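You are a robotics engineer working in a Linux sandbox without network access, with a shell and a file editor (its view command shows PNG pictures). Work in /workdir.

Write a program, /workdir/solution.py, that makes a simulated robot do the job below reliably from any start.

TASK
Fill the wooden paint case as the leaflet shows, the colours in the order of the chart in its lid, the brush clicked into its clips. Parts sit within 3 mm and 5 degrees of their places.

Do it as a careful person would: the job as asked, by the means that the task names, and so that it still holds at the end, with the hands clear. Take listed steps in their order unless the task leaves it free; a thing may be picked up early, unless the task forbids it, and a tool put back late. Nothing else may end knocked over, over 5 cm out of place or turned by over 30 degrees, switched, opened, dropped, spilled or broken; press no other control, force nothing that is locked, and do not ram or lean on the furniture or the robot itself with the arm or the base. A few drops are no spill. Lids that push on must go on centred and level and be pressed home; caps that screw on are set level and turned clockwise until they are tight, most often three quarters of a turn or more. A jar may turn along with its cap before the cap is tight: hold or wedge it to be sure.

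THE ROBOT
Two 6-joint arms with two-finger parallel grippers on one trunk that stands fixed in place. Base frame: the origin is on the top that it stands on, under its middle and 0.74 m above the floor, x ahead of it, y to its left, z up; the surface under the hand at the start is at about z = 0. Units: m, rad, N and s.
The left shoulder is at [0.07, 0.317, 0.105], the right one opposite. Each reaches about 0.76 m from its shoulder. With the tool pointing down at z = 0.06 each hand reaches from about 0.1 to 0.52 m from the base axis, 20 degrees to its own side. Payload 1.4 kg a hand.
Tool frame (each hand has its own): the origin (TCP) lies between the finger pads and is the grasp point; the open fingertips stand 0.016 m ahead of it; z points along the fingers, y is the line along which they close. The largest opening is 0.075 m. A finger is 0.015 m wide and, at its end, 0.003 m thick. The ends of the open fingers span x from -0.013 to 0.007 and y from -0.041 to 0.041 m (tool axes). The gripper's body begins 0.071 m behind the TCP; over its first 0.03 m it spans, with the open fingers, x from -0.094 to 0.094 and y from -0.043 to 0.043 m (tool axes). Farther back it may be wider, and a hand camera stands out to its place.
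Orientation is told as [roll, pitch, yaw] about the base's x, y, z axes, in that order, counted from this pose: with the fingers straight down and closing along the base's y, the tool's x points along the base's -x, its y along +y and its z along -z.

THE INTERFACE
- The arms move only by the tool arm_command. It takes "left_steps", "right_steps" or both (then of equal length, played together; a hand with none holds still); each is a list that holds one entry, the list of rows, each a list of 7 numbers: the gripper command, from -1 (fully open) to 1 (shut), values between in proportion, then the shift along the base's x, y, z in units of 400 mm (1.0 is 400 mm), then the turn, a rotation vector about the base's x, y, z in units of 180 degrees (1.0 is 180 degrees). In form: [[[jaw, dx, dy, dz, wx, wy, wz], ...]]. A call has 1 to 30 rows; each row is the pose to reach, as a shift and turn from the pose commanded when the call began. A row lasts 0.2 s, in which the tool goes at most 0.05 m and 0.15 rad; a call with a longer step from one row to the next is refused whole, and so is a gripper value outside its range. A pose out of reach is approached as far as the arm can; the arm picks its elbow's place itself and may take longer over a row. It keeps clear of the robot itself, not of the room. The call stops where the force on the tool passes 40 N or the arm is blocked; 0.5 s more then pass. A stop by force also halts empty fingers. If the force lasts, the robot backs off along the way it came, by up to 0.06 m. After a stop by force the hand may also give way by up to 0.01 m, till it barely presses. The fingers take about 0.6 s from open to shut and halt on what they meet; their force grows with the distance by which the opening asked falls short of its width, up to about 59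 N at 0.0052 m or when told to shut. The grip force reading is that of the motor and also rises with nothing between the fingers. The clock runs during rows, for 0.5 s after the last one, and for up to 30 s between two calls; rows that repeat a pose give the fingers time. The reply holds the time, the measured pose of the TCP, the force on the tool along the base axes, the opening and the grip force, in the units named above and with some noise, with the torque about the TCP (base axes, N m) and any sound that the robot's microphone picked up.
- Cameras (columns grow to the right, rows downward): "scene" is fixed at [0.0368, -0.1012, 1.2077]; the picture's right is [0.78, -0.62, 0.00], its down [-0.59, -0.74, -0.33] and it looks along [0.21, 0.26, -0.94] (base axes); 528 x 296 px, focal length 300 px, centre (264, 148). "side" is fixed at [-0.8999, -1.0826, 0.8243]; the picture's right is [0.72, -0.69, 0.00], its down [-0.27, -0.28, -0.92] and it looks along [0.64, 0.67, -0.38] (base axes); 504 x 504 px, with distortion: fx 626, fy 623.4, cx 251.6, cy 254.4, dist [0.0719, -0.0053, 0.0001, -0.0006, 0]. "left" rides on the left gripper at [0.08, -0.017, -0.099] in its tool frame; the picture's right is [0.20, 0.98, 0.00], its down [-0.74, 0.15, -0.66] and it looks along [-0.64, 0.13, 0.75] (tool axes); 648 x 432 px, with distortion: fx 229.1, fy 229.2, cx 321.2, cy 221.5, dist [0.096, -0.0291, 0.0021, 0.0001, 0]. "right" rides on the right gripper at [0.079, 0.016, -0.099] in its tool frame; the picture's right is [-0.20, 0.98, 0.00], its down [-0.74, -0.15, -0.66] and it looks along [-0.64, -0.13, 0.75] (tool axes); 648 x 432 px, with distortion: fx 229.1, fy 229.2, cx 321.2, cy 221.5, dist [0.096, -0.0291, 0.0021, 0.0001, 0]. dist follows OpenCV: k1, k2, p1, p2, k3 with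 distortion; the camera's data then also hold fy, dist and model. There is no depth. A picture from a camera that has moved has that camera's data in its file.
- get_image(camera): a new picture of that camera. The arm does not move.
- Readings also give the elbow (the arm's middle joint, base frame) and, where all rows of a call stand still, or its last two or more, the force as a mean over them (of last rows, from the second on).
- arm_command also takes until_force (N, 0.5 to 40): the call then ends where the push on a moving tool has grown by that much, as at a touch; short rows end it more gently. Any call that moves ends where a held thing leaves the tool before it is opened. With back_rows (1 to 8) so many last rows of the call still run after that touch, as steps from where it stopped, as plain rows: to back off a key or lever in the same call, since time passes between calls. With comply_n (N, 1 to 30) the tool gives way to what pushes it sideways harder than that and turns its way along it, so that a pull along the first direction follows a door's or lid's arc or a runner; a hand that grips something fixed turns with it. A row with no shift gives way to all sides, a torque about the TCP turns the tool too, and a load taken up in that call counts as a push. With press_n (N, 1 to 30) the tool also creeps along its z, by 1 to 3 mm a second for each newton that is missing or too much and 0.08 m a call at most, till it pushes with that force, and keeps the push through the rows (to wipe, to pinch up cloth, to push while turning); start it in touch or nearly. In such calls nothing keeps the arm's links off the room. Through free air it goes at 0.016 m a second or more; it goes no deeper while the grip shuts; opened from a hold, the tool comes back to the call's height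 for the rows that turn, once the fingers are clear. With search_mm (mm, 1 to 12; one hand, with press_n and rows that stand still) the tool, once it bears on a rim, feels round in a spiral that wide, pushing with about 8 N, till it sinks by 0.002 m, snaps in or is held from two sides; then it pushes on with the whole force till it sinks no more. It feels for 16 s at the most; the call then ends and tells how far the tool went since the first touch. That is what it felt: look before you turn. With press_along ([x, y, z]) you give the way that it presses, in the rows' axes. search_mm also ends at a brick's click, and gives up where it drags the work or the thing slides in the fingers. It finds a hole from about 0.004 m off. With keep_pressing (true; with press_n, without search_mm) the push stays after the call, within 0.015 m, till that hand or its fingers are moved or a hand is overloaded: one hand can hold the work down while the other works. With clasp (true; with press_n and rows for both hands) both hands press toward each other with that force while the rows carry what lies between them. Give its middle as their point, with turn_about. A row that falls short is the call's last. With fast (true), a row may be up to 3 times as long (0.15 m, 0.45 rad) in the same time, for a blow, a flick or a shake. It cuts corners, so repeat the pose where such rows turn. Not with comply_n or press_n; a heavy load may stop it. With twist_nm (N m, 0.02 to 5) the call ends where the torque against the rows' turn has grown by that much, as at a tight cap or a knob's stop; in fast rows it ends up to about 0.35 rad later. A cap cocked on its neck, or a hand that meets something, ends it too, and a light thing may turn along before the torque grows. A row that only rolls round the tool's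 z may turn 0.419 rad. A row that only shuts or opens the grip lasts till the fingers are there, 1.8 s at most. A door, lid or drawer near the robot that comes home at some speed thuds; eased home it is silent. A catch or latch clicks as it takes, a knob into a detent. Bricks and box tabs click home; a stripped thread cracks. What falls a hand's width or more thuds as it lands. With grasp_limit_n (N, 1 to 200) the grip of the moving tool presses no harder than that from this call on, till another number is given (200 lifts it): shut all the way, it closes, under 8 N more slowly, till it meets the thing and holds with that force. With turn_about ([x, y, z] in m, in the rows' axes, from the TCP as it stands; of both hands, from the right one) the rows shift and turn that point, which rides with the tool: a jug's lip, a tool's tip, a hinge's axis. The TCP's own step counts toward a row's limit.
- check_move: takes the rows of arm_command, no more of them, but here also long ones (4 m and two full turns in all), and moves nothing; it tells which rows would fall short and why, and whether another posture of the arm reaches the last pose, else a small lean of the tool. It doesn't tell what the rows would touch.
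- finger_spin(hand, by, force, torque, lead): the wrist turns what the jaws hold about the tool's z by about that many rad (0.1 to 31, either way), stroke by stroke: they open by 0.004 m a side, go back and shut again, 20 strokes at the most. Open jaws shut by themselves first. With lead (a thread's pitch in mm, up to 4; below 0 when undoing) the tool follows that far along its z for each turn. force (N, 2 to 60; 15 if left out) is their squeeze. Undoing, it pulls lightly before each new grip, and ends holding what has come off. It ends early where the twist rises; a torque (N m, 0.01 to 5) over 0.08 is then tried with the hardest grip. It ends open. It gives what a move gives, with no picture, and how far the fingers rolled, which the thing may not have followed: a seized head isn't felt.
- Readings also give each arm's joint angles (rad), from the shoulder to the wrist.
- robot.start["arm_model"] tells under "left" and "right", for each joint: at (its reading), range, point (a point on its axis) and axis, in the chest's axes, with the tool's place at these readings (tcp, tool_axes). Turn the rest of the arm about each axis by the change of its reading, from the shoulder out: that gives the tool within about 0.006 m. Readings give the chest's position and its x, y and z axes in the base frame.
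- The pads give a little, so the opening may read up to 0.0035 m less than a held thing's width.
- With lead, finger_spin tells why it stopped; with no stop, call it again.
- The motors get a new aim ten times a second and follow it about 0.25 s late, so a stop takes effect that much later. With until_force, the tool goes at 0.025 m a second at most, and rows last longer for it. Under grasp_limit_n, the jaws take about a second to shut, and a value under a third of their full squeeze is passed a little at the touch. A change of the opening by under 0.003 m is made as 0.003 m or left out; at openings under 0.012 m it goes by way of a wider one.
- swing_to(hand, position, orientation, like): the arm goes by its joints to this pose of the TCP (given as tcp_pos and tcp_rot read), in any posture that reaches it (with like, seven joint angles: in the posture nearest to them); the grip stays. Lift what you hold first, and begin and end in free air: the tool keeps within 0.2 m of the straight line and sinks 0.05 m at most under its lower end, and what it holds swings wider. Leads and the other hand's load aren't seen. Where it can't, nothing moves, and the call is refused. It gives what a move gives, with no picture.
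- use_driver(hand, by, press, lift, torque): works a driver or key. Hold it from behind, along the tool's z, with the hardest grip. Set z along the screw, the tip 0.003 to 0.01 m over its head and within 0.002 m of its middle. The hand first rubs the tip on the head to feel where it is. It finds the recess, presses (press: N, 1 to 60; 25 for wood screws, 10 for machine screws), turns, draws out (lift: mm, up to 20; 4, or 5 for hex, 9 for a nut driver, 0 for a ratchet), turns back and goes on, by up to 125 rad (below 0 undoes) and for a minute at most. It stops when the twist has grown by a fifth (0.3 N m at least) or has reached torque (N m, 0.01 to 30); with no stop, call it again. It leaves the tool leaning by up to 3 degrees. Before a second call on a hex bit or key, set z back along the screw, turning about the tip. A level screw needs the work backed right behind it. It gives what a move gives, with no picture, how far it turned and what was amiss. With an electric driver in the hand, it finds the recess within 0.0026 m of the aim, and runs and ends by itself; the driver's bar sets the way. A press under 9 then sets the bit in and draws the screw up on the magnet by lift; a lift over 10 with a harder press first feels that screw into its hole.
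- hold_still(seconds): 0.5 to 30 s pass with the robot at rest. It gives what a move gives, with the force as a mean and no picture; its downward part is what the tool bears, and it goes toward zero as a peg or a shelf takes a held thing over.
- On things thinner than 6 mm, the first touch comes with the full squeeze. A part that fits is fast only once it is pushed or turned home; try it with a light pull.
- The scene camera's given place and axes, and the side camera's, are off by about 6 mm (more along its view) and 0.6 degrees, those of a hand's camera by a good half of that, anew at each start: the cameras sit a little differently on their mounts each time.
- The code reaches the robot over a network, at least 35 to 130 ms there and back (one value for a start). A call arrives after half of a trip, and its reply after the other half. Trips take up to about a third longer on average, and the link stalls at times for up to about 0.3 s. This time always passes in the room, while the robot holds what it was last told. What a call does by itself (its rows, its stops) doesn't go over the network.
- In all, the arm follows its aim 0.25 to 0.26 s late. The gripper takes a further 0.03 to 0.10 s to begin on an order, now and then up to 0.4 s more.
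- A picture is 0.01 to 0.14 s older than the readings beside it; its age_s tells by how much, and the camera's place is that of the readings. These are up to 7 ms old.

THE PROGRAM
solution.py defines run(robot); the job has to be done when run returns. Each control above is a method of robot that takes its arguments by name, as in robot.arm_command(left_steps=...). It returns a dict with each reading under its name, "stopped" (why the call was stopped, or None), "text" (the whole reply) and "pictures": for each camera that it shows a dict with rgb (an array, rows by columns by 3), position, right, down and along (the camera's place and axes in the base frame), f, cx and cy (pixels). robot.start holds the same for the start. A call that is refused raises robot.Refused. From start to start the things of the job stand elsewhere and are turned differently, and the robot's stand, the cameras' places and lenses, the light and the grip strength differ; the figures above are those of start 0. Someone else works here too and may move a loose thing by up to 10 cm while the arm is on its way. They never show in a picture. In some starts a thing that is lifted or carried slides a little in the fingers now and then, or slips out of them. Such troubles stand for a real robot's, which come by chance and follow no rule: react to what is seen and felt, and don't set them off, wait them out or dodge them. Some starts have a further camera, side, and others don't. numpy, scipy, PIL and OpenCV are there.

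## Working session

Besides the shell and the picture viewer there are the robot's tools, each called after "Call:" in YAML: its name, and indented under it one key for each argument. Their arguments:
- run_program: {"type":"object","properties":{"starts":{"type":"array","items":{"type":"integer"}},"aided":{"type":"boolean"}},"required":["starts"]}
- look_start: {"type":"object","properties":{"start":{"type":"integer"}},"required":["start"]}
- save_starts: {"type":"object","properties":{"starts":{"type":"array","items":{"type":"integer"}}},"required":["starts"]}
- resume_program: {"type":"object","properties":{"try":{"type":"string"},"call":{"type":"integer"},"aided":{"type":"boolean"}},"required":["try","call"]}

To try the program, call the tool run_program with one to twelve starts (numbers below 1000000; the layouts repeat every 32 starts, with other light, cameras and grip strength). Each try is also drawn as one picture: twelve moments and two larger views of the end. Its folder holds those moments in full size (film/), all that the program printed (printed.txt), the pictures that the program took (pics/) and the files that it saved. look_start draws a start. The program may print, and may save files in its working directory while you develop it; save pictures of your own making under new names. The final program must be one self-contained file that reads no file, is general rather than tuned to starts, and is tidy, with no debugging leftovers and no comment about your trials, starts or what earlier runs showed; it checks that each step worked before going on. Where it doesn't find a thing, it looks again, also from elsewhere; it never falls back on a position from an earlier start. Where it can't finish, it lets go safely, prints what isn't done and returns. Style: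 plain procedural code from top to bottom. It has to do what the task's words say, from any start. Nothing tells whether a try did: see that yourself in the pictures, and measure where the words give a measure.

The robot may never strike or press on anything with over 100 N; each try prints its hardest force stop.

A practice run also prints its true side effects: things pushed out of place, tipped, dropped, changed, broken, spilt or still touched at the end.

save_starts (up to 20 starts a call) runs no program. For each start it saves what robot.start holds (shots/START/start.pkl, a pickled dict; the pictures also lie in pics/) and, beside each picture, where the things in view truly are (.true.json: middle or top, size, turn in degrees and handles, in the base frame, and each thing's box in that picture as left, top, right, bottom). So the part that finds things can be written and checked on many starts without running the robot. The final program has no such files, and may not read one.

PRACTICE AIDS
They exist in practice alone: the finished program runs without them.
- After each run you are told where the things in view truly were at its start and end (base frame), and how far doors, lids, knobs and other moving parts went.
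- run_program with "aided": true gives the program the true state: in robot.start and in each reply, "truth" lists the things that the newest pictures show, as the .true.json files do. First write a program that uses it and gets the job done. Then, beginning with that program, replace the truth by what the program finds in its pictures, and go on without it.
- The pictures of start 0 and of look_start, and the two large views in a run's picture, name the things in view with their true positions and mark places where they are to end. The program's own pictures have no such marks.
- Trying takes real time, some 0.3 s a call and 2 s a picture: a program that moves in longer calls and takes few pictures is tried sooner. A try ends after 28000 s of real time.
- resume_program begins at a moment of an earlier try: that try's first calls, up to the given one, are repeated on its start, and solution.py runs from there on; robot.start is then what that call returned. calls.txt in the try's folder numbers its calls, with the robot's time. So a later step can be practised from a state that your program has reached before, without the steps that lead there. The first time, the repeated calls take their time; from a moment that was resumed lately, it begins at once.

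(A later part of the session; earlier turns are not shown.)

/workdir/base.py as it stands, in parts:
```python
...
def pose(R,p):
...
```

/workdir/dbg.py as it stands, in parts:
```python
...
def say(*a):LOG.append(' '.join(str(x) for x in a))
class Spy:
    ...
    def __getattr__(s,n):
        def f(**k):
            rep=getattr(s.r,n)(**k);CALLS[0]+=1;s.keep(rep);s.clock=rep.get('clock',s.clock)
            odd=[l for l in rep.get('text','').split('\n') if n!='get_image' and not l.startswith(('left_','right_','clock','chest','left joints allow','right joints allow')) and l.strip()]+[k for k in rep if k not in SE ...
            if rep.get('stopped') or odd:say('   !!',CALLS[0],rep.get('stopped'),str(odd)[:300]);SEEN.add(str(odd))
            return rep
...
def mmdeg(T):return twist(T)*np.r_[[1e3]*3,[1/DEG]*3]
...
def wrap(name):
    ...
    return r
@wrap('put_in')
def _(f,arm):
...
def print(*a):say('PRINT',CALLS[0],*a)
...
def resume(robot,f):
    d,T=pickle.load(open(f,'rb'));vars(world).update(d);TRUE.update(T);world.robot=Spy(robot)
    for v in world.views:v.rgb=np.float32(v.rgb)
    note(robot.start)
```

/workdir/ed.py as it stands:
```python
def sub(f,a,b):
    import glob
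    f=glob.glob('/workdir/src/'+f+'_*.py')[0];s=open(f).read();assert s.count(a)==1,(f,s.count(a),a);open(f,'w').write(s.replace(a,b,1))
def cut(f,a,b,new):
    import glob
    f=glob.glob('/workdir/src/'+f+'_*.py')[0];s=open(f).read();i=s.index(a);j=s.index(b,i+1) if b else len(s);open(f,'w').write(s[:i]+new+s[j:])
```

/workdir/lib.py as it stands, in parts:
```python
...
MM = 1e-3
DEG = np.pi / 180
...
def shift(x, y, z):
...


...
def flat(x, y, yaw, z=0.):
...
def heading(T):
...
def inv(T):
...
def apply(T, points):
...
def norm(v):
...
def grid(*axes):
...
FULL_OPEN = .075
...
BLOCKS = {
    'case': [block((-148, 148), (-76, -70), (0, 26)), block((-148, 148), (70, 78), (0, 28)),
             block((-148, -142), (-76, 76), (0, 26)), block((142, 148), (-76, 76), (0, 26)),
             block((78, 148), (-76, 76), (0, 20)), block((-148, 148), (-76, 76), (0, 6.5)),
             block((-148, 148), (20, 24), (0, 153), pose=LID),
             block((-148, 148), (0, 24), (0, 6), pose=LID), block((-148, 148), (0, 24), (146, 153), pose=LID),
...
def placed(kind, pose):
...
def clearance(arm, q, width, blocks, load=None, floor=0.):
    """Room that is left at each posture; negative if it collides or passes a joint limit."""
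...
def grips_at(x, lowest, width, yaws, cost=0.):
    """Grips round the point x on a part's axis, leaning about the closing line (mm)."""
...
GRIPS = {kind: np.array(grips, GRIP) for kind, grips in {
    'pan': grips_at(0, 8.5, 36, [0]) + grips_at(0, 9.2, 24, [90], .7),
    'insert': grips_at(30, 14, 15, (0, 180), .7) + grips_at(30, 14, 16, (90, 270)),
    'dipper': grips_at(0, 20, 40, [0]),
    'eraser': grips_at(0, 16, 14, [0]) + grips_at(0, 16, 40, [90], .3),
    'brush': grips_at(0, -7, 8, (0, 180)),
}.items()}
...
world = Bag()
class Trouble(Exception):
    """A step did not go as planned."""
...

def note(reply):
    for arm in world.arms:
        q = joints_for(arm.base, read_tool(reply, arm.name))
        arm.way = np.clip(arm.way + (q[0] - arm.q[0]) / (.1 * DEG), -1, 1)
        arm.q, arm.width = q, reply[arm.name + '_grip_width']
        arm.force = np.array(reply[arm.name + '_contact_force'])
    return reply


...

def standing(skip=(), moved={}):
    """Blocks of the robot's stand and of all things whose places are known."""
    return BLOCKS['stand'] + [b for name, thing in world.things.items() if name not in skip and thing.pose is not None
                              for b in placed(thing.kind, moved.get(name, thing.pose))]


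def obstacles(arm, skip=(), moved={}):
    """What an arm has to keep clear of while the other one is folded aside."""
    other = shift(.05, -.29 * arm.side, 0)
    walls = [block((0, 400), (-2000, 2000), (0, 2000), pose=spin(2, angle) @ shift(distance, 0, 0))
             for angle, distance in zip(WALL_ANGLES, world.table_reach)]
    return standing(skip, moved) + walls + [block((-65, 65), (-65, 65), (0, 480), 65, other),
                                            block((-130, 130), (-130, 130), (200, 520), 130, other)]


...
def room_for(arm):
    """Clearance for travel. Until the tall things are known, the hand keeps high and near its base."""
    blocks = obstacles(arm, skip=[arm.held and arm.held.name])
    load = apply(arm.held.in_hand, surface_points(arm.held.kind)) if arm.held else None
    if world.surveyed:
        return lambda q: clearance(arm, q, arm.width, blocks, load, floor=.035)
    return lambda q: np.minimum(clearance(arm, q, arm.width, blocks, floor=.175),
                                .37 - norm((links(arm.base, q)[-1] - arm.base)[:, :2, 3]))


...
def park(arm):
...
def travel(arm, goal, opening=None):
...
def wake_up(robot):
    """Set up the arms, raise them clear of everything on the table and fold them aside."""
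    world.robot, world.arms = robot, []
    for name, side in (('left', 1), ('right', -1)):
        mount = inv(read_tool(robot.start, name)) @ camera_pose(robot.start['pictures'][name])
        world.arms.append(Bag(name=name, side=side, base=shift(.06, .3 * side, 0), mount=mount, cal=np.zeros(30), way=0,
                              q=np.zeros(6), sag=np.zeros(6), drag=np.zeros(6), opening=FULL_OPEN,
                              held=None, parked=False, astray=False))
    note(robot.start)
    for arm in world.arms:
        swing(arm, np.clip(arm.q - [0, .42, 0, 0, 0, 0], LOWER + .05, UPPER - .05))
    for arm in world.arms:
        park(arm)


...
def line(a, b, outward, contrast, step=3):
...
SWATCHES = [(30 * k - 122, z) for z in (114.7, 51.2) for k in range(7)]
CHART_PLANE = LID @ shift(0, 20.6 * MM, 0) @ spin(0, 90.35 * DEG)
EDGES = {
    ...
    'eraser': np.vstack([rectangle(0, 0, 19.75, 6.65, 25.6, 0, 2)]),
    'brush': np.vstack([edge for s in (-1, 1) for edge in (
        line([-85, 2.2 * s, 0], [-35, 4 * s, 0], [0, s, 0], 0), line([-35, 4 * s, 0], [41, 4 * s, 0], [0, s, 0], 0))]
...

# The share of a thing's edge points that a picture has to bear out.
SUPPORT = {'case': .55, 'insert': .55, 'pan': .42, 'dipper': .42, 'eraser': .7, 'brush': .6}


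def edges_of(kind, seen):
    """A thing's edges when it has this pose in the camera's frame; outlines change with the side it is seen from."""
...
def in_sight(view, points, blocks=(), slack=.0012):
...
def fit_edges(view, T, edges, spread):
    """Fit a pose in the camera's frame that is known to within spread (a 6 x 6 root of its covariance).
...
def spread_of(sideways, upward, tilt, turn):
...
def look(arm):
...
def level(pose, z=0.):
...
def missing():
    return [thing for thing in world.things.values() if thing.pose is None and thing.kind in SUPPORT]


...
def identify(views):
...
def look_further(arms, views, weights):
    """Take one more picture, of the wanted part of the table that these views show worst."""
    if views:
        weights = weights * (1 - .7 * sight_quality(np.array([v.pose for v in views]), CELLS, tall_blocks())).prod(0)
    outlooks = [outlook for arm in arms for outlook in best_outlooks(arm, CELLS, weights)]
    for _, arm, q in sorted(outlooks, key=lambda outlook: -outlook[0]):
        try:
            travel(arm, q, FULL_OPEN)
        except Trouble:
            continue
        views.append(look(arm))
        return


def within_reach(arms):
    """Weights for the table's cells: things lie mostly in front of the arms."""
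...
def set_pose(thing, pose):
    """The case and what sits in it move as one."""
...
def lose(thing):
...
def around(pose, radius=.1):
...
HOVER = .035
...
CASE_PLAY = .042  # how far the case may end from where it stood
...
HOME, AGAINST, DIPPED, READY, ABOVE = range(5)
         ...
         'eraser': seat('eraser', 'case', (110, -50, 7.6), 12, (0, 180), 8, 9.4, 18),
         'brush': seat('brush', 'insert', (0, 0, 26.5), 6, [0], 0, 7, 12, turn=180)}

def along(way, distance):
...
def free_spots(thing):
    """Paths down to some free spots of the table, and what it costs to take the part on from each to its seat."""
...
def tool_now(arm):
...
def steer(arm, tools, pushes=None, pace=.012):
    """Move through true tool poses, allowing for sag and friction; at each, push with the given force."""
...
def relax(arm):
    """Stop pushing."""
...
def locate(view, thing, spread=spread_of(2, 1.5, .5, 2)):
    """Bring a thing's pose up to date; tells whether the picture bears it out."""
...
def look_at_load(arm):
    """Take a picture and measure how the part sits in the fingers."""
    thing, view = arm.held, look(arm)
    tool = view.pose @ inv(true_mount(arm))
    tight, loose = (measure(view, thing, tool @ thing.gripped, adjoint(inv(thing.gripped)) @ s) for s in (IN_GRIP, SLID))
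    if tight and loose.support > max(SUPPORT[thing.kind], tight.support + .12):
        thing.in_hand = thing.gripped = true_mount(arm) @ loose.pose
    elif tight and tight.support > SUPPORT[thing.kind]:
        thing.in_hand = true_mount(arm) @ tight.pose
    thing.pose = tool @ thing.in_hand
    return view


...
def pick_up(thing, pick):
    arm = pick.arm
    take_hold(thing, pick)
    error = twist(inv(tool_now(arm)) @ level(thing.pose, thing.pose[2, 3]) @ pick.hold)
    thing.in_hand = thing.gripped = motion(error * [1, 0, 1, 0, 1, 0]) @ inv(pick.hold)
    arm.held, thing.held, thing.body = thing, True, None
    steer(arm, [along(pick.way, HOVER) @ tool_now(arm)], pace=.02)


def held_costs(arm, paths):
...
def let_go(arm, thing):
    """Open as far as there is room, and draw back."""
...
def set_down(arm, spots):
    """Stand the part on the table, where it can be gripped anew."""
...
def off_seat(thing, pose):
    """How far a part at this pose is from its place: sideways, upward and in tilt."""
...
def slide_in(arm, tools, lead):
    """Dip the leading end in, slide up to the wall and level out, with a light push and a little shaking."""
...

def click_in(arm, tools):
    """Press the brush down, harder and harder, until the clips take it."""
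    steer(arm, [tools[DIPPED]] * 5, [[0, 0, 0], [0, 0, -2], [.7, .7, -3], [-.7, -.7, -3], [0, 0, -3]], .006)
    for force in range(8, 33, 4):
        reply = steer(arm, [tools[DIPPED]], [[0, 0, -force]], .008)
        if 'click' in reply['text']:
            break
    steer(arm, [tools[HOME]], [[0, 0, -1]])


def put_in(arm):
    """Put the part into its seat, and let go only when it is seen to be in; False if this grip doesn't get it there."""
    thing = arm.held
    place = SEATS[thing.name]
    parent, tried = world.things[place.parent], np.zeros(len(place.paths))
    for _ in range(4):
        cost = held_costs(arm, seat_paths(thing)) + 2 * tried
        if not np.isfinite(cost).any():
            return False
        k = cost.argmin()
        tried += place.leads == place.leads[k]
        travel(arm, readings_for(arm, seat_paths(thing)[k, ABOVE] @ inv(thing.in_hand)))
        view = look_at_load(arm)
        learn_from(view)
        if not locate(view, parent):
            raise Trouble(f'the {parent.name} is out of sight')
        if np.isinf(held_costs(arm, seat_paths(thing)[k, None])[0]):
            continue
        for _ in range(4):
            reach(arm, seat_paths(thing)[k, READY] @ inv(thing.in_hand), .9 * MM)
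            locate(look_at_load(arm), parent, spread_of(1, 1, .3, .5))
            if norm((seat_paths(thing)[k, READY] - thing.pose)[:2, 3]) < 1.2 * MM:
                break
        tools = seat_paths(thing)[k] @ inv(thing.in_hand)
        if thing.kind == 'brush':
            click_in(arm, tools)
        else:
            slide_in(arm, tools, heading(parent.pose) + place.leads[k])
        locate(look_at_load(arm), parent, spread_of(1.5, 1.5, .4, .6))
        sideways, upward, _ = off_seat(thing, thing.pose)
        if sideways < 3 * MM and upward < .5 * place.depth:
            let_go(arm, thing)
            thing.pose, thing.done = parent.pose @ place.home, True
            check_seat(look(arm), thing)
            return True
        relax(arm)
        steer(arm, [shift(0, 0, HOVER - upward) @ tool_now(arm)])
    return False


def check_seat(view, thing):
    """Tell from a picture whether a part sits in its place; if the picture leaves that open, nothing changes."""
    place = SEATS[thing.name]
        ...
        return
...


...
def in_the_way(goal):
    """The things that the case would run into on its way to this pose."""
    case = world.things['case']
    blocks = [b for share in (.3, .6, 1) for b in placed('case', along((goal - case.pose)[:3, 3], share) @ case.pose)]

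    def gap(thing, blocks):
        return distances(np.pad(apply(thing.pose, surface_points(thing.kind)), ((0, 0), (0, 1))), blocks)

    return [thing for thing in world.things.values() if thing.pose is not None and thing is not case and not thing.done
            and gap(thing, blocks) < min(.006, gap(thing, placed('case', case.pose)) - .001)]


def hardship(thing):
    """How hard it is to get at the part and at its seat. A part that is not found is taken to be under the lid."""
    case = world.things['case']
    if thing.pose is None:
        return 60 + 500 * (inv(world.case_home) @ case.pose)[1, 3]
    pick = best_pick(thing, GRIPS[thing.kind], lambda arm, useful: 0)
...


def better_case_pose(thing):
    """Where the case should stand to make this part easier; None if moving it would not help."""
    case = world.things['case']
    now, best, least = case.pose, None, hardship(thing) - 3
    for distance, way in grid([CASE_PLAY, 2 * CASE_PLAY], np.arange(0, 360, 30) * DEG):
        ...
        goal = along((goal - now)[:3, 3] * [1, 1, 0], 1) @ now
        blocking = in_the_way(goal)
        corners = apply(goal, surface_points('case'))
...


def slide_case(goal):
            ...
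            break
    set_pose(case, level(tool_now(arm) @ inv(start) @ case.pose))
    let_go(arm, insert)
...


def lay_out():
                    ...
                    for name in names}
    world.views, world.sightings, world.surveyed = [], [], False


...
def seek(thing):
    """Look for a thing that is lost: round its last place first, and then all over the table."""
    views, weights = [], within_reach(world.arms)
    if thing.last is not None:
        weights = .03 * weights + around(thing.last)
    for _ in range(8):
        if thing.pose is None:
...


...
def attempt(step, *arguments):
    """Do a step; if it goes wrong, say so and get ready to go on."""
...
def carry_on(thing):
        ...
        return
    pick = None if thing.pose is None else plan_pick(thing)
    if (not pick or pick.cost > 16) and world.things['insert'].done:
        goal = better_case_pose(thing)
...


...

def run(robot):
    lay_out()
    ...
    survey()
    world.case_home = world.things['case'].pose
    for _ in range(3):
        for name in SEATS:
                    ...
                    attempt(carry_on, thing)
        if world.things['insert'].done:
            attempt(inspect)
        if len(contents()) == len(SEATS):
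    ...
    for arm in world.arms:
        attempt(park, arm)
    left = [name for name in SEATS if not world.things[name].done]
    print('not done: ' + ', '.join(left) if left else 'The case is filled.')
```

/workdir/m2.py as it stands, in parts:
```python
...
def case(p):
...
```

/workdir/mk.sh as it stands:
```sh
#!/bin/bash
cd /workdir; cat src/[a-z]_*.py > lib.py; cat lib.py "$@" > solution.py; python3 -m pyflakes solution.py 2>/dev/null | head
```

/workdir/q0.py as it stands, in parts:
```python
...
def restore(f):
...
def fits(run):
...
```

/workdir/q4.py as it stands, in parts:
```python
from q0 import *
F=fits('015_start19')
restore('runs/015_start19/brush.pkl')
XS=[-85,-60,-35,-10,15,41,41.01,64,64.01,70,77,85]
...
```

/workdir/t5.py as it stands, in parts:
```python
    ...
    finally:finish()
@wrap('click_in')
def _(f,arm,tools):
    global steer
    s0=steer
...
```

```bash
cd /workdir
python3 - <<'EOF'
from ed import *
cut('f',"    'brush': np.vstack([edge for s","}\n\n# The share","""    'brush': np.vstack([line([x, s * r, 0], [next_x, s * next_r, 0], [0, s, 0], 0)
                        for (x, r), (next_x, next_r) in zip(BRUSH_OUTLINE, BRUSH_OUTLINE[1:]) for s in (-1, 1)]
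                       + [line([40.6, -3, 3.5], [40.6, 3, 3.5], [1, 0, 0], -1, 1), line([63, -3, 3.1], [63, 3, 3.1], [1, 0, 0], 1, 1),
                          line([-85.2, -2, 0], [-85.2, 2, 0], [-1, 0, 0], 0, 1)]),
""")
sub('f',"CHART_PLANE =","BRUSH_OUTLINE = [(-85, 1.55), (-35, 3.85), (41, 3.7), (64, 3.3), (70, 3.95), (77, 2.5), (85, .2)]\nCHART_PLANE =")
sub('i',"(0, 0, 26.5), 6, [0], 0, 7, 12","(0, 0, 28), 6, [0], 0, 6, 11")
sub('c',"grips_at(0, -7, 8, (0, 180))","grips_at(0, -7, 8, [0], 1.5) + grips_at(0, -7, 8, [180])")
EOF
./mk.sh; cat > q5.py <<'EOF'
from q0 import *
F=fits('015_start19')
restore('runs/015_start19/brush.pkl')
T0=flat(0,0,np.pi,.028)
for e in [F[-5],F[-12],F[-17],F[-4],F[-3],F[-2],F[-1]]:
    v=e[0];I=e[3][-1][3];seen=I@T0;E=edges_of('brush',seen)
    ok=in_sight(v,apply(v.pose@seen,E[:,:3]),placed('insert',v.pose@I))
    f=fit_edges(v,seen,E[ok],spread_of(3,3,1,1));print(e[2],ok.sum(),round(f.support,2),mmdeg(inv(seen)@f.pose))
for e in F[:5]:
    v=e[0];x=[x for x in e[3] if x[0]=='brush'][0];seen=x[3];E=edges_of('brush',seen)
    ok=in_sight(v,apply(v.pose@seen,E[:,:3]),[])
    f=fit_edges(v,seen,E[ok],spread_of(3,3,1,1));print(e[2],ok.sum(),round(f.support,2),mmdeg(inv(seen)@f.pose),(v.pose@f.pose)[2,3]*1e3)
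h=inv(world.things['brush'].in_hand);print(h, [np.allclose(g['pose'][:3,:3],h[:3,:3],atol=.08) for g in GRIPS['brush']])
EOF
python3 q5.py
```

```text
81 73 1.0 [ 0.3  0.1  0.7 -0.  -0.3  0.5]
63 52 1.0 [ 0.3  0.   0.8  0.  -0.1  0.5]
53 52 1.0 [ 0.2 -0.   0.6  0.  -0.   0.5]
84 110 1.0 [ 0.1  0.1  1.5 -0.   0.2  0.4]
86 120 1.0 [0.3 0.7 1.6 0.  0.3 0.1]
88 120 1.0 [ 0.4  0.8  2.3 -0.   0.1  0.4]
91 110 1.0 [ 0.4  0.6  2.5  0.  -0.2  0.4]
5 94 0.91 [ 2.5  0.7  3.7 -0.  -0.3 -0.4] 17.177285808170655
7 98 0.93 [ 1.6  0.4  1.4  0.  -0.4  0.3] 16.534229484832004
12 62 0.98 [ 2.3  0.4  2.5  0.  -0.5  0.2] 69.85731282054229
18 62 1.0 [ 2.1  0.4  2.2 -0.  -0.6 -0.3] 44.95614230871946
21 63 1.0 [ 2.   0.3  2.1  0.  -0.3  0.5] 46.30764294236245
[[ 1.   0.  -0.1  0. ]
 [ 0.  -1.   0.   0. ]
 [-0.1 -0.  -1.   0. ]
 [ 0.   0.   0.   1. ]] [False, False, False, False, False, False, False, False, False, False, False, False, False, False, False, True, False, False, False, False, False, False, False, False, False, False]
```

```bash
cd /workdir && python3 - <<'EOF'
from ed import *
sub('d',"""def note(reply):
    for arm""","""def note(reply):
    world.heard += str(reply.get('heard', ''))
    for arm""")
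sub('d',"world.robot, world.arms = robot, []","world.robot, world.arms, world.heard = robot, [], ''")
cut('d',"def standing(","def obstacles(",'''def standing(skip=()):
    """Blocks of the robot's stand and of all things whose places are known."""
    return BLOCKS['stand'] + [b for name, thing in world.things.items() if name not in skip and thing.pose is not None
                              for b in placed(thing.kind, thing.pose)]


''')
sub('d',"def obstacles(arm, skip=(), moved={}):","def obstacles(arm, skip=()):")
sub('d',"standing(skip, moved) + walls","standing(skip) + walls")
cut('d',"    if world.surveyed:\n","    return lambda q: np.minimum(","""    case = world.things['case']
    if world.surveyed and case.pose is not None:
        return lambda q: clearance(arm, q, arm.width, blocks, load, floor=.035)
    if case.last is not None:
        blocks = blocks + placed('case', case.last)
""")
sub('d',"clearance(arm, q, arm.width, blocks, floor=.175),","clearance(arm, q, arm.width, blocks, load, floor=.175),")
sub('h',"travel(arm, q, FULL_OPEN)","travel(arm, q, None if arm.held else FULL_OPEN)")
sub('h',"if thing.pose is None and thing.kind in SUPPORT]","if thing.pose is None and thing.kind in SUPPORT]")

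cut('j',"def click_in(","def put_in(",'''def click_in(arm, tools):
    """Lay the brush into the clips and press it, harder and harder, until it is heard to snap in."""
    axis, across = (tools[HOME] @ arm.held.in_hand)[:3, :2].T
    world.heard = ''
    for offset in (0, 1.6 * MM, -1.6 * MM):
        home = along(axis, offset) @ tools[HOME]
        steer(arm, [shift(0, 0, 3 * MM) @ home] + [home] * 4,
              np.outer([0, 0, .8, -.8, 0], across) - np.outer([0, 1.5, 2, 2, 2], [0, 0, 1]), .006)
        for force in (12, 19, 26, 32):
            if 'snap' not in world.heard:
                steer(arm, [home], [[0, 0, -force]], .008)
        steer(arm, [home], [[0, 0, -1]])
        if 'snap' in world.heard:
            return True
    return False


def find_parent(view, parent):
    """Make sure of the place of what a part goes into; if it is not there, the case has to be looked for."""
    if not locate(view, parent) and not locate(view, parent, spread_of(6, 5, 1, 3)):
        lose(world.things['case'])
        identify([view])
        raise Trouble(f'the {parent.name} is not where it was')


''')
sub('j',"""        if not locate(view, parent):
            raise Trouble(f'the {parent.name} is out of sight')
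        if np.isinf""","""        find_parent(view, parent)
        if np.isinf""")
cut('j',"        if thing.kind == 'brush':\n            click_in","def check_seat(",'''        if thing.kind == 'brush':
            seated = click_in(arm, tools)
        else:
            slide_in(arm, tools, heading(parent.pose) + place.leads[k])
            locate(look_at_load(arm), parent, spread_of(1.5, 1.5, .4, .6))
            sideways, upward, _ = off_seat(thing, thing.pose)
            seated = sideways < 3 * MM and upward < .5 * place.depth
        if seated:
            let_go(arm, thing)
            thing.pose, thing.done = parent.pose @ place.home, True
            check_seat(look(arm), thing)
            return True
        relax(arm)
        steer(arm, [shift(0, 0, .03) @ tool_now(arm)])
    return False


''')
sub('j',"""    if not locate(view, parent):
        return
    home""","""    if thing.kind == 'brush' or not locate(view, parent):
        return
    home""")
sub('j',"return 60 + 500 * (inv(world.case_home) @ case.pose)[1, 3]","return 60 + 500 * world.case_shift @ case.pose[:3, 1]")
cut('j',"    now, best, least = case.pose","        blocking = ",'''    now, best, least = case.pose, None, hardship(thing) - 3 + 25 * case_astray()
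    for distance, way in grid([CASE_PLAY, 2 * CASE_PLAY], heading(now) + np.arange(0, 360, 30) * DEG):
        goal = shift(*distance * np.array([np.cos(way), np.sin(way), 0]) - world.case_shift) @ now
''')
sub('j',"def better_case_pose(",'''def case_astray():
    return norm(world.case_shift) > CASE_PLAY + .005


def better_case_pose(''')
cut('j',"    set_pose(case, level(tool_now(arm) @ inv(start)",None,'''    before = case.pose
    set_pose(case, level(tool_now(arm) @ inv(start) @ case.pose))
    world.case_shift = world.case_shift + (case.pose - before)[:3, 3] * [1, 1, 0]
    let_go(arm, insert)
    find_parent(look(arm), insert)
''')
sub('j',"""    steer(arm, [along(pick.way, HOVER) @ tool_now(arm)], pace=.02)
""","""    steer(arm, [along(pick.way, HOVER) @ tool_now(arm)], pace=.02)
    look_at_load(arm)
""")
sub('j',"""    thing, view = arm.held, look(arm)
""","""    thing, view = arm.held, look(arm)
    if arm.width < .003:
        raise Trouble(f'the {thing.name} has slipped out')
""")
sub('z',"world.views, world.sightings, world.surveyed = [], [], False","world.views, world.sightings, world.surveyed, world.case_shift = [], [], False, np.zeros(3)")
cut('z',"    views, weights = [], within_reach","    for _ in range(8):",'''    case = world.things['case']
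    views, weights = [], within_reach(world.arms)
    if thing.last is not None:
        weights = .03 * weights + around(thing.last)
    elif case.pose is not None:
        weights = .1 * weights + sum(around(case.pose @ shift(x, .14, 0), .08) for x in (-.1, 0, .1))
''')
cut('z',"    for arm in world.arms:\n        if arm.held and not","    pick = None if",'''    case = world.things['case']
    if case.pose is None:
        seek(case)
    if case.pose is None:
        raise Trouble('the case cannot be found')
    for arm in world.arms:
        if arm.held and not (arm.held is thing and put_in(arm)):
            set_down(arm, free_spots(arm.held))
    if thing.pose is None:
        seek(thing)
    if thing.done:
        return
''')
sub('z',"if (not pick or pick.cost > 16) and","if (not pick or pick.cost > 16 or case_astray()) and")
sub('z',"    world.case_home = world.things['case'].pose\n","")
sub('z',"""        if world.things['insert'].done:
            attempt(inspect)""","""        if world.things['insert'].done and world.things['case'].pose is not None:
            attempt(inspect)""")
sub('z',"""        attempt(park, arm)
""","""        attempt(stand_clear, arm)
""")
sub('z',"def run(robot):",'''def stand_clear(arm):
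    if arm.held:
        set_down(arm, free_spots(arm.held))
    park(arm)


def run(robot):''')
s=open('dbg.py').read()
s=s.replace("not SEEN.add(k) and CALLS[0]>3]","not SEEN.add(k) and CALLS[0]>3 and k!='taken' and 'mean' not in k]")
s=s.replace("    note(robot.start)\n","    world.heard='';world.case_shift=getattr(world,'case_shift',np.zeros(3));note(robot.start)\n")
s=s.replace("@wrap('put_in')","@wrap('click_in')\ndef _(f,arm,tools):r=f(arm,tools);say('   c%d CLICK'%CALLS[0],r);return r\n@wrap('put_in')")
open('dbg.py','w').write(s)
EOF
./mk.sh dbg.py
```

```text
(no output)
```

Call:
run_program:
  starts: [19,1,2,13]
  aided: true

```text
start 19: the program did not end by itself; ended at 1449 s after 905 calls; force stops 0; side effects: pc black is still touched; picture: runs/016_start19/film.png
truly, at the start (base frame, m): wooden paint case middle [0.534, 0.04, 0.013], turned -87.0 degrees; white pan insert middle [0.52, -0.289, 0.016], turned -68.0 degrees; yellow paint pan middle [0.295, 0.265, 0.008], turned -92.0 degrees; orange paint pan middle [0.369, -0.241, 0.008], turned 0.0 degrees; red paint pan middle [0.27, -0.247, 0.008], turned -149.0 degrees; pink paint pan middle [0.285, 0.044, 0.008], turned -71.0 degrees; purple paint pan middle [0.313, -0.093, 0.008], turned -110.0 degrees; blue paint pan middle [0.399, 0.063, 0.008], turned 104.0 degrees; teal paint pan middle [0.131, 0.051, 0.008], turned 88.0 degrees; green paint pan middle [0.187, -0.052, 0.008], turned -33.0 degrees; gold paint pan middle [0.182, 0.513, 0.008], turned -27.0 degrees; beige paint pan middle [0.289, 0.415, 0.008], turned 5.0 degrees; brown paint pan middle [0.377, -0.069, 0.008], turned -140.0 degrees; grey paint pan middle [0.369, 0.46, 0.008], turned 162.0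 degrees; black paint pan middle [0.331, 0.168, 0.008], turned -73.0 degrees; white paint pan middle [0.239, 0.15, 0.008], turned -178.0 degrees
truly, at the end (base frame, m): wooden paint case middle [0.458, 0.026, 0.013], turned -112.0 degrees; white pan insert middle [0.469, 0.055, 0.023], turned -112.0 degrees; yellow paint pan middle [0.539, 0.124, 0.018], turned -113.0 degrees; orange paint pan middle [0.527, 0.096, 0.018], turned 68.0 degrees; red paint pan middle [0.516, 0.068, 0.018], turned -112.0 degrees; pink paint pan middle [0.505, 0.04, 0.018], turned -112.0 degrees; purple paint pan middle [0.493, 0.013, 0.018], turned -112.0 degrees; blue paint pan middle [0.318, 0.307, 0.008], turned 88.0 degrees; teal paint pan middle [0.47, -0.043, 0.018], turned 67.0 degrees; green paint pan middle [0.468, 0.152, 0.018], turned -113.0 degrees; gold paint pan middle [0.457, 0.125, 0.018], turned -112.0 degrees; beige paint pan middle [0.446, 0.097, 0.018], turned -113.0 degrees; brown paint pan middle [0.434, 0.07, 0.018], turned 67.0 degrees; grey paint pan middle [0.423, 0.042, 0.018], turned 68.0 degrees; black paint pan middle [0.411, 0.014, 0.018], turned -113.0 degrees; water dipper middle [0.38, 0.244, 0.017], turned -64.0 degrees

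start 1: the program ran to its end; ended at 4364 s after 2234 calls; force stops 1, the hardest at 40 N; side effects: none; picture: runs/016_start1/film.png
truly, at the start (base frame, m): wooden paint case middle [0.412, 0.201, 0.013], turned -27.0 degrees; white pan insert middle [0.472, -0.126, 0.016], turned 71.0 degrees; yellow paint pan middle [0.436, 0.62, 0.008], turned 52.0 degrees; orange paint pan middle [0.127, 0.014, 0.008], turned -30.0 degrees; red paint pan middle [0.121, -0.117, 0.008], turned -124.0 degrees; pink paint pan middle [0.122, 0.403, 0.008], turned 94.0 degrees; purple paint pan middle [0.106, 0.149, 0.008], turned -89.0 degrees; blue paint pan middle [0.205, 0.368, 0.008], turned -111.0 degrees; teal paint pan middle [0.187, 0.546, 0.008], turned 24.0 degrees; green paint pan middle [0.195, 0.054, 0.008], turned 132.0 degrees; gold paint pan middle [0.379, 0.423, 0.008], turned 74.0 degrees; beige paint pan middle [0.145, 0.314, 0.008], turned -118.0 degrees; brown paint pan middle [0.199, 0.216, 0.008], turned -179.0 degrees; grey paint pan middle [0.217, 0.669, 0.008], turned -113.0 degrees; black paint pan middle [0.275, 0.624, 0.008], turned -94.0 degrees; white paint pan middle [0.172, 0.136, 0.008], turned -53.0 degrees
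truly, at the end (base frame, m):

start 2: the program did not end by itself; ended at 3694 s after 2347 calls; force stops 0; side effects: pc brush is still touched; picture: runs/016_start2/film.png
truly, at the start (base frame, m): wooden paint case middle [0.255, -0.033, 0.013], turned 159.0 degrees; white pan insert middle [0.671, -0.177, 0.016], turned -85.0 degrees; yellow paint pan middle [0.14, 0.127, 0.008], turned -4.0 degrees; orange paint pan middle [0.156, -0.275, 0.008], turned 108.0 degrees; red paint pan middle [0.382, -0.217, 0.008], turned -5.0 degrees; pink paint pan middle [0.226, 0.332, 0.008], turned -108.0 degrees; purple paint pan middle [0.33, -0.314, 0.008], turned 97.0 degrees; blue paint pan middle [0.365, 0.204, 0.008], turned -155.0 degrees; teal paint pan middle [0.263, 0.541, 0.008], turned 33.0 degrees; green paint pan middle [0.229, -0.259, 0.008], turned 79.0 degrees; gold paint pan middle [0.202, 0.423, 0.008], turned 156.0 degrees; beige paint pan middle [0.193, 0.145, 0.008], turned 135.0 degrees; brown paint pan middle [0.428, -0.335, 0.008], turned -126.0 degrees; grey paint pan middle [0.49, 0.481, 0.008], turned -154.0 degrees; black paint pan middle [0.271, 0.187, 0.008], turned -177.0 degrees; white paint pan middle [0.463, -0.407, 0.008], turned 142.0 degrees
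truly, at the end (base frame, m): wooden paint case middle [0.255, -0.033, 0.013], turned 159.0 degrees; white pan insert middle [0.285, -0.043, 0.023], turned -21.0 degrees; yellow paint pan middle [0.355, -0.111, 0.018], turned -21.0 degrees; orange paint pan middle [0.155, -0.273, 0.008], turned 108.0 degrees; red paint pan middle [0.382, -0.217, 0.008], turned -5.0 degrees; pink paint pan middle [0.272, -0.079, 0.018], turned 159.0 degrees; purple paint pan middle [0.33, -0.314, 0.008], turned 97.0 degrees; blue paint pan middle [0.215, -0.057, 0.018], turned 159.0 degrees; teal paint pan middle [0.188, -0.047, 0.018], turned -21.0 degrees; green paint pan middle [0.229, -0.259, 0.008], turned 79.0 degrees; gold paint pan middle [0.355, -0.029, 0.018], turned -21.0 degrees; beige paint pan middle [0.327, -0.018, 0.018], turned 159.0 degrees; brown paint pan middle [0.428, -0.335, 0.008], turned -126.0 degrees; grey paint pan middle [0.271, 0.003, 0.018], turned 159.0 degrees; black paint pan middle [0.242, 0.014, 0.018], turned 159.0 degrees; white paint pan middle [0.463, -0.407, 0.008], turned 142.0 degrees

start 13: the program ran to its end; ended at 1596 s after 805 calls; force stops 0; side effects: pc white is still touched; picture: runs/016_start13/film.png
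truly, at the start (base frame, m): wooden paint case middle [0.557, -0.015, 0.013], turned 13.0 degrees; white pan insert middle [0.605, -0.267, 0.016], turned 151.0 degrees; yellow paint pan middle [0.326, 0.466, 0.008], turned -177.0 degrees; orange paint pan middle [0.296, -0.195, 0.008], turned 92.0 degrees; red paint pan middle [0.183, -0.226, 0.008], turned 166.0 degrees; pink paint pan middle [0.444, 0.41, 0.008], turned 57.0 degrees; purple paint pan middle [0.339, -0.102, 0.008], turned 159.0 degrees; blue paint pan middle [0.249, 0.052, 0.008], turned 7.0 degrees; teal paint pan middle [0.346, 0.272, 0.008], turned 123.0 degrees; green paint pan middle [0.244, -0.278, 0.008], turned -34.0 degrees; gold paint pan middle [0.118, 0.046, 0.008], turned 173.0 degrees; beige paint pan middle [0.204, 0.242, 0.008], turned -95.0 degrees; brown paint pan middle [0.231, -0.02, 0.008], turned 27.0 degrees; grey paint pan middle [0.341, 0.406, 0.008], turned -116.0 degrees; black paint pan middle [0.256, 0.34, 0.008], turned -148.0 degrees; white paint pan middle [0.432, -0.385, 0.008], turned 178.0 degrees
truly, at the end (base frame, m): wooden paint case middle [0.563, -0.047, 0.013], turned 15.0 degrees; white pan insert middle [0.533, -0.056, 0.023], turned -165.0 degrees; yellow paint pan middle [0.436, -0.043, 0.018], turned 15.0 degrees; orange paint pan middle [0.465, -0.035, 0.018], turned 15.0 degrees; red paint pan middle [0.494, -0.027, 0.018], turned -165.0 degrees; pink paint pan middle [0.523, -0.019, 0.018], turned 15.0 degrees; purple paint pan middle [0.552, -0.011, 0.018], turned -165.0 degrees; blue paint pan middle [0.581, -0.003, 0.018], turned 15.0 degrees; teal paint pan middle [0.34, 0.258, 0.008], turned -58.0 degrees; green paint pan middle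 [0.456, -0.116, 0.018], turned 15.0 degrees; gold paint pan middle [0.485, -0.109, 0.018], turned -165.0 degrees; beige paint pan middle [0.382, -0.312, 0.008], turned -179.0 degrees; brown paint pan middle [0.543, -0.092, 0.018], turned 15.0 degrees; grey paint pan middle [0.572, -0.084, 0.018], turned 15.0 degrees; black paint pan middle [0.601, -0.077, 0.018], turned 15.0 degrees; white paint pan middle [0.495, -0.137, 0.165], turned 122.0 degrees
```

```bash
cd /workdir; ls runs/016_*; wc -l runs/016_*/log.txt; for s in 19 1 2 13; do echo == $s; tail -12 runs/016_start$s/printed.txt | cut -c1-200; grep -E "CRASH|PRINT|LOST|SEEK|SLIDE|NO WAY|MISSED|!!" runs/016_start$s/log.txt | cut -c1-110 | awk '{k=$0; gsub(/[0-9.]+/,"",k); c[k]++; if(c[k]<=2)print}' | head -40; done
```

```text
runs/016_start1:
calls.txt
end.pkl
film
film.png
fits.pkl
joints.pkl
log.txt
pics
printed.txt
solution.py
survey.pkl

runs/016_start13:
calls.txt
end.pkl
film
film.png
fits.pkl
joints.pkl
log.txt
pics
printed.txt
solution.py
survey.pkl

runs/016_start19:
calls.txt
film
film.png
pics
printed.txt
solution.py
survey.pkl

runs/016_start2:
calls.txt
film
film.png
pics
printed.txt
solution.py
survey.pkl
  2344 runs/016_start1/log.txt
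   632 runs/016_start13/log.txt
  2976 total
== 19
== 1
   !! 4 None ["right joints allow a turn about the tool's z of"]
PRINT 82 no free way for the left arm
PRINT 137 no free way for the left arm
   !! 146 None ["left hand out of reach, approached as far as the arm can: row 3 (row 3: the arm would meet th
   !! 147 None ["left hand out of reach, approached as far as the arm can: row 1 (row 1: the arm would meet th
PRINT 157 the purple is not between the fingers
PRINT 173 the purple is not between the fingers
   !! 176 None ['left hand out of reach, approached as far as the arm can: row 2 (row 2: joint 4 at its end (1
   !! 236 None ['left hand out of reach, approached as far as the arm can: row 15 (row 15: joint 4 at its end 
PRINT 250 the blue is not between the fingers
PRINT 265 the blue is not between the fingers
   !! 327 stopped in row 5 (left hand): the arm was blocked (arm near the robot's body); the commanded pose is
PRINT 327 the left arm was stopped: stopped in row 5 (left hand): the arm was blocked (arm near the robot's bo
   !! 328 None ['stops so far: 1']
   !! 329 None ['stops so far: 1']
   NO WAY IN
   !! 399 None ["left hand out of reach, approached as far as the arm can: row 18 (row 18: the arm would meet 
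PRINT 412 the beige is not between the fingers
PRINT 428 the beige is not between the fingers
PRINT 508 the brown is not between the fingers
PRINT 524 the brown is not between the fingers
   !! 591 None ['left hand out of reach, approached as far as the arm can: row 19 (row 19: joint 4 at its end 
PRINT 605 the grey is not between the fingers
PRINT 620 the grey is not between the fingers
   !! 682 None ['left hand out of reach, approached as far as the arm can: row 4 (row 4: joint 4 at its end (1
PRINT 695 the black is not between the fingers
PRINT 710 the black is not between the fingers
   !! 772 None ["left hand out of reach, approached as far as the arm can: row 16 (row 16: the arm can't take 
PRINT 786 the white is not between the fingers
PRINT 801 the white is not between the fingers
   LOST second dipper None
PRINT 871 the second dipper is not where it was
   SEEK second dipper 872
PRINT 888 the second dipper cannot be found
   SEEK second dipper 889
   !! 896 stopped in row 6 (left hand): the force on the tool passed its limit at 40 N (the readings are from 
PRINT 896 the left arm was stopped: stopped in row 6 (left hand): the force on the tool passed its limit at 40
   !! 897 None ['stops so far: 2, the hardest at 40 N']
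   !! 898 None ['stops so far: 2, the hardest at 40 N']
   LOST first dipper (0.26, 0.73)
== 2
== 13
   !! 4 None ["right joints allow a turn about the tool's z of"]
   c97 IN yellow [5.5 7.4 1.1] MISSED
   c109 IN yellow [4.7 7.1 1.6] MISSED
   NO WAY IN
SLIDE 303 [0.0 -42.0 -0.0 -0.0 -0.0 0.0] []
   !! 333 stopped in row 7 (left hand): the held thing left the tool; the commanded pose is now the measured o
PRINT 333 the left arm was stopped: stopped in row 7 (left hand): the held thing left the tool; the commanded 
   NO WAY IN
PRINT 336 the teal has slipped out
   LOST teal (0.77, 0.6)
   SEEK teal 338
PRINT 360 the teal cannot be found
   SEEK teal 361
PRINT 383 the teal cannot be found
PRINT 460 no free way for the right arm
PRINT 461 no free way for the right arm
   c511 IN brown [1.7 7.2 0.6] MISSED
   c521 IN brown [2.3 7.2 0.9] MISSED
   c635 IN black [2.8 7.9 1.9] MISSED
   c647 IN black [4.3 7.7 1.4] MISSED
   c727 IN white [2.9 7.4 6.0] MISSED
   c756 IN white [3.3 6.6 4.4] MISSED
   !! 778 stopped in row 30 (right hand): the arm was blocked (hand on something outside); the commanded pose 
PRINT 778 the right arm was stopped: stopped in row 30 (right hand): the arm was blocked (hand on something ou
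   !! 779 None ['stops so far: 1']
   !! 780 None ['stops so far: 1']
PRINT 780 there is nowhere to set the white down
PRINT 780 there is nowhere to set the white down
PRINT 805 not done: teal, beige, white, first dipper, second dipper, eraser, brushgrep: runs/016_start19/log.txt: No such file or directory
grep: runs/016_start2/log.txt: No such file or directory
```

```bash
cd /workdir && for s in 19 1 2 13; do echo == $s; ls -l --time-style=full-iso runs/016_start$s | awk '{print $5,$7,$9}' | cut -c1-60; ls runs/016_start$s/pics | wc -l; ls -lt --time-style=full-iso runs/016_start$s/pics | sed -n '2p;$p' | awk '{print $7,$9}'; cat runs/016_start$s/printed.txt | tail -5 | cut -c1-300; tail -4 runs/016_start$s/calls.txt; done; free -m; df -h /workdir | tail -1; du -sh runs
```

```text
== 19
  
21313 00:00:00.000000000 calls.txt
4096 20:59:43.388240172 film
1185619 00:00:00.000000000 film.png
20480 20:58:45.774275859 pics
0 20:36:43.723859586 printed.txt
90434 20:36:43.352327360 solution.py
25357869 20:38:08.452185554 survey.pkl
546
00:00:00.000000000 000_left.json
00:00:00.000000000 963_left.png
902 1440.7 s arm_command
903 1441.8 s arm_command
904 1441.8 s get_image
905 1448.6 s arm_command
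== 1
  
55349 00:00:00.000000000 calls.txt
84238348 21:40:44.680343986 end.pkl
4096 21:42:19.576347988 film
1280318 00:00:00.000000000 film.png
49799340 21:40:44.608343982 fits.pkl
465075 21:40:44.628343983 joints.pkl
123797 21:40:44.636659819 log.txt
36864 21:40:36.993182532 pics
0 20:36:43.888857614 printed.txt
90434 20:36:43.600502208 solution.py
25326031 20:38:29.420186438 survey.pkl
970
00:00:00.000000000 000_left.json
00:00:00.000000000 999_left.png
2231 4354.3 s get_image
2232 4355.7 s arm_command
2233 4362.3 s arm_command
2234 4363.7 s arm_command
== 2
  
58529 00:00:00.000000000 calls.txt
4096 21:39:25.284340637 film
1248244 00:00:00.000000000 film.png
24576 21:36:30.405091268 pics
0 20:36:44.110215712 printed.txt
90434 20:36:43.805054134 solution.py
25319927 20:38:07.824185528 survey.pkl
678
00:00:00.000000000 000_left.json
00:00:00.000000000 991_right.png
2344 3688.4 s arm_command
2345 3691.7 s arm_command
2346 3692.7 s arm_command
2347 3694.4 s arm_command
== 13
  
19025 00:00:00.000000000 calls.txt
84239486 21:01:15.764244069 end.pkl
4096 21:01:55.948245763 film
1393317 00:00:00.000000000 film.png
21016286 21:01:15.676244065 fits.pkl
142464 21:01:15.684244065 joints.pkl
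43147 21:01:15.688399486 log.txt
20480 21:01:14.220914677 pics
0 20:36:43.231657264 printed.txt
90434 20:36:42.862530130 solution.py
25344203 20:38:14.932185827 survey.pkl
464
00:00:00.000000000 000_left.json
00:00:00.000000000 866_right.png
802 1588.7 s arm_command
803 1590.3 s arm_command
804 1595.9 s arm_command
805 1596.0 s get_image
               total        used        free      shared  buff/cache   available
Mem:            3984         277        3802          13          58        3707
Swap:              0           0           0
/dev/vda        252G  3.2G   78G   4% /
1.7G	runs
```

```bash
cd /workdir
grep -v " loc \| load " runs/016_start13/log.txt | cut -c1-200 | head -90
```

```text
   !! 4 None ["right joints allow a turn about the tool's z of"]
  err median 0.5 bad []
  views 18 missing [] clock 119.6 calls 46 cpu 12
insert call 46 ('right', 1.4, 'w', 15, 'lean', 16, '') 0.1s
   c68 IN insert [1.0 0.2 0.2] ok
   c72 seat insert True 1.00/0.72 [0.6 0.8 -0.0 0.1 0.0] 1.00/0.72 [0.6 0.8 -0.1 0.1 0.0] TRUE [1.7 0.9 1.0]
yellow call 72 ('left', 2.3, 'w', 36, 'lean', 24, '') 0.1s
   c97 IN yellow [5.5 7.4 1.1] MISSED
   c109 IN yellow [4.7 7.1 1.6] MISSED
   c119 IN yellow [3.6 7.1 1.3] MISSED
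   c128 IN yellow [3.2 7.2 0.7] MISSED
   NO WAY IN
yellow call 138 ('right', 1.4, 'w', 36, 'lean', 8, '') 0.2s
   c163 IN yellow [0.5 -0.5 0.4] ok
   c167 seat yellow True 0.93/1.00 [-0.0 0.5 0.2 -0.3 -0.5] 0.93/1.00 [-0.0 0.5 0.3 -0.6 -0.7] TRUE [179.7 -76.2 -1.5]
orange call 167 ('right', 1.8, 'w', 36, 'lean', 16, '') 0.1s
   c189 IN orange [0.8 0.8 0.9] ok
   c193 seat orange True 1.00/1.00 [0.4 0.2 0.3 -0.1 -0.5] 0.97/1.00 [0.8 0.2 0.3 -0.2 -1.2] TRUE [119.9 -76.5 -1.5]
red call 193 ('right', 2.4, 'w', 36, 'lean', 24, '') 0.1s
   c210 IN red [1.3 1.1 0.6] ok
   c214 seat red True 1.00/1.00 [-0.1 -0.2 -0.1 -0.3 1.2] 1.00/1.00 [-0.4 -0.3 -0.0 -0.6 1.7] TRUE [60.3 -75.8 -1.5]
pink call 214 ('left', 3.1, 'w', 36, 'lean', 32, '') 0.1s
   c239 IN pink [0.3 1.2 1.0] ok
   c243 seat pink True 0.83/1.00 [0.3 -0.1 -0.0 0.0 0.1] 0.83/1.00 [1.0 -0.1 -0.1 -0.2 -1.0] TRUE [-0.5 -75.9 -1.5]
purple call 243 ('left', 3.0, 'w', 36, 'lean', 32, '') 0.1s
   c259 IN purple [1.6 1.0 3.4] ok
   c263 seat purple True 0.97/1.00 [0.3 0.3 0.1 0.2 0.4] 0.97/1.00 [0.5 0.4 -0.1 0.4 0.4] TRUE [-60.4 -76.1 -1.5]
blue call 263 ('right', 3.9, 'w', 36, 'lean', 40, '') 0.1s
   c299 IN blue [1.5 1.3 4.0] ok
   c303 seat blue True 0.77/1.00 [-0.2 0.5 0.3 0.0 -0.2] 0.82/1.00 [3.0 0.8 1.2 0.9 -7.8] TRUE [-120.2 -76.4 -1.5]
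teal call 303 ('left', 73.3, 'w', 36, 'lean', 0, 'via spot') 1.7s
   better case pose True 1.5s
SLIDE 303 [0.0 -42.0 -0.0 -0.0 -0.0 0.0] []
   slid [-1.9 8.4 -0.1 0.1 -0.2 2.3]
teal call 322 ('left', 6.3, 'w', 36, 'lean', 0, 'via spot') 2.4s
   !! 333 stopped in row 7 (left hand): the held thing left the tool; the commanded pose is now the measured one ['stopped in row 7 (left hand): the held thing left the tool; the commanded pose is now
PRINT 333 the left arm was stopped: stopped in row 7 (left hand): the held thing left the tool; the commanded pose is now the measured one
   NO WAY IN
PRINT 336 the teal has slipped out
   LOST teal (0.77, 0.6)
   SEEK teal 338
   c340 seat teal False TRUE [14.2 -391.0 -11.5]
   c342 seat teal False TRUE [14.2 -391.0 -11.5]
   c345 seat teal False TRUE [14.2 -391.0 -11.5]
   c348 seat teal False TRUE [14.2 -391.0 -11.5]
   c351 seat teal False 0.45/1.00 [1.7 0.2 2.0 0.2 0.7] 0.58/1.00 [-4.6 0.9 -4.5 -3.0 2.4] TRUE [14.2 -391.0 -11.5]
   c355 seat teal False TRUE [14.2 -391.0 -11.5]
   c357 seat teal False 0.38/1.00 [0.8 -0.6 0.5 0.1 0.1] 0.58/1.00 [-4.5 -2.3 -4.8 5.8 4.9] TRUE [14.2 -391.0 -11.5]
   c360 seat teal False 0.48/1.00 [0.0 -0.4 0.1 0.2 0.0] 0.43/1.00 [0.0 -1.4 1.0 -0.3 16.5] TRUE [14.2 -391.0 -11.5]
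   found False
   better case pose False 0.4s
PRINT 360 the teal cannot be found
   SEEK teal 361
   c363 seat teal False TRUE [14.2 -391.0 -11.5]
   c367 seat teal False TRUE [14.2 -391.0 -11.5]
   c369 seat teal False TRUE [14.2 -391.0 -11.5]
   c371 seat teal False TRUE [14.2 -391.0 -11.5]
   c374 seat teal False TRUE [14.2 -391.0 -11.5]
   c377 seat teal False TRUE [14.2 -391.0 -11.5]
   c380 seat teal False TRUE [14.2 -391.0 -11.5]
   c383 seat teal False 0.45/1.00 [0.5 -1.0 0.6 0.3 1.4] 0.55/1.00 [-3.2 -2.0 -5.8 0.4 7.2] TRUE [14.2 -391.0 -11.5]
   found False
   better case pose False 0.4s
PRINT 383 the teal cannot be found
   SEEK teal 384
   c387 seat teal False TRUE [14.2 -391.0 -11.5]
   c390 seat teal False TRUE [14.2 -391.0 -11.5]
   c392 seat teal False TRUE [14.2 -391.0 -11.5]
   c395 seat teal False TRUE [14.2 -391.0 -11.5]
   c397 seat teal False TRUE [14.2 -391.0 -11.5]
   c400 seat teal False TRUE [14.2 -391.0 -11.5]
   c403 seat teal False TRUE [14.2 -391.0 -11.5]
   c406 seat teal False TRUE [14.2 -391.0 -11.5]
   found False
   better case pose False 0.5s
PRINT 406 the teal cannot be found
green call 407 ('right', 1.1, 'w', 36, 'lean', 0, '') 0.2s
   c431 IN green [0.2 0.5 0.4] ok
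   c435 seat green True 1.00/1.00 [0.2 0.3 0.5 -0.5 -0.1] 1.00/1.00 [0.3 0.1 0.6 -1.2 -0.4] TRUE [179.9 76.0 -1.5]
gold call 435 ('right', 1.4, 'w', 36, 'lean', 8, '') 0.2s
   c456 IN gold [1.6 1.4 0.4] ok
   c460 seat gold True 1.00/1.00 [-0.1 -0.0 0.4 -0.5 -0.1] 1.00/1.00 [-0.1 -0.1 0.5 -1.0 -0.3] TRUE [120.1 76.8 -1.5]
beige call 460 ('right', 3.9, 'w', 36, 'lean', 40, '') 0.1s
PRINT 460 no free way for the right arm
beige call 461 ('right', 3.9, 'w', 36, 'lean', 40, '') 0.1s
PRINT 461 no free way for the right arm
beige call 462 ('right', 3.9, 'w', 36, 'lean', 40, '') 0.1s
PRINT 462 no free way for the right arm
beige call 463 ('right', 3.9, 'w', 36, 'lean', 40, '') 0.1s
PRINT 463 no free way for the right arm
```

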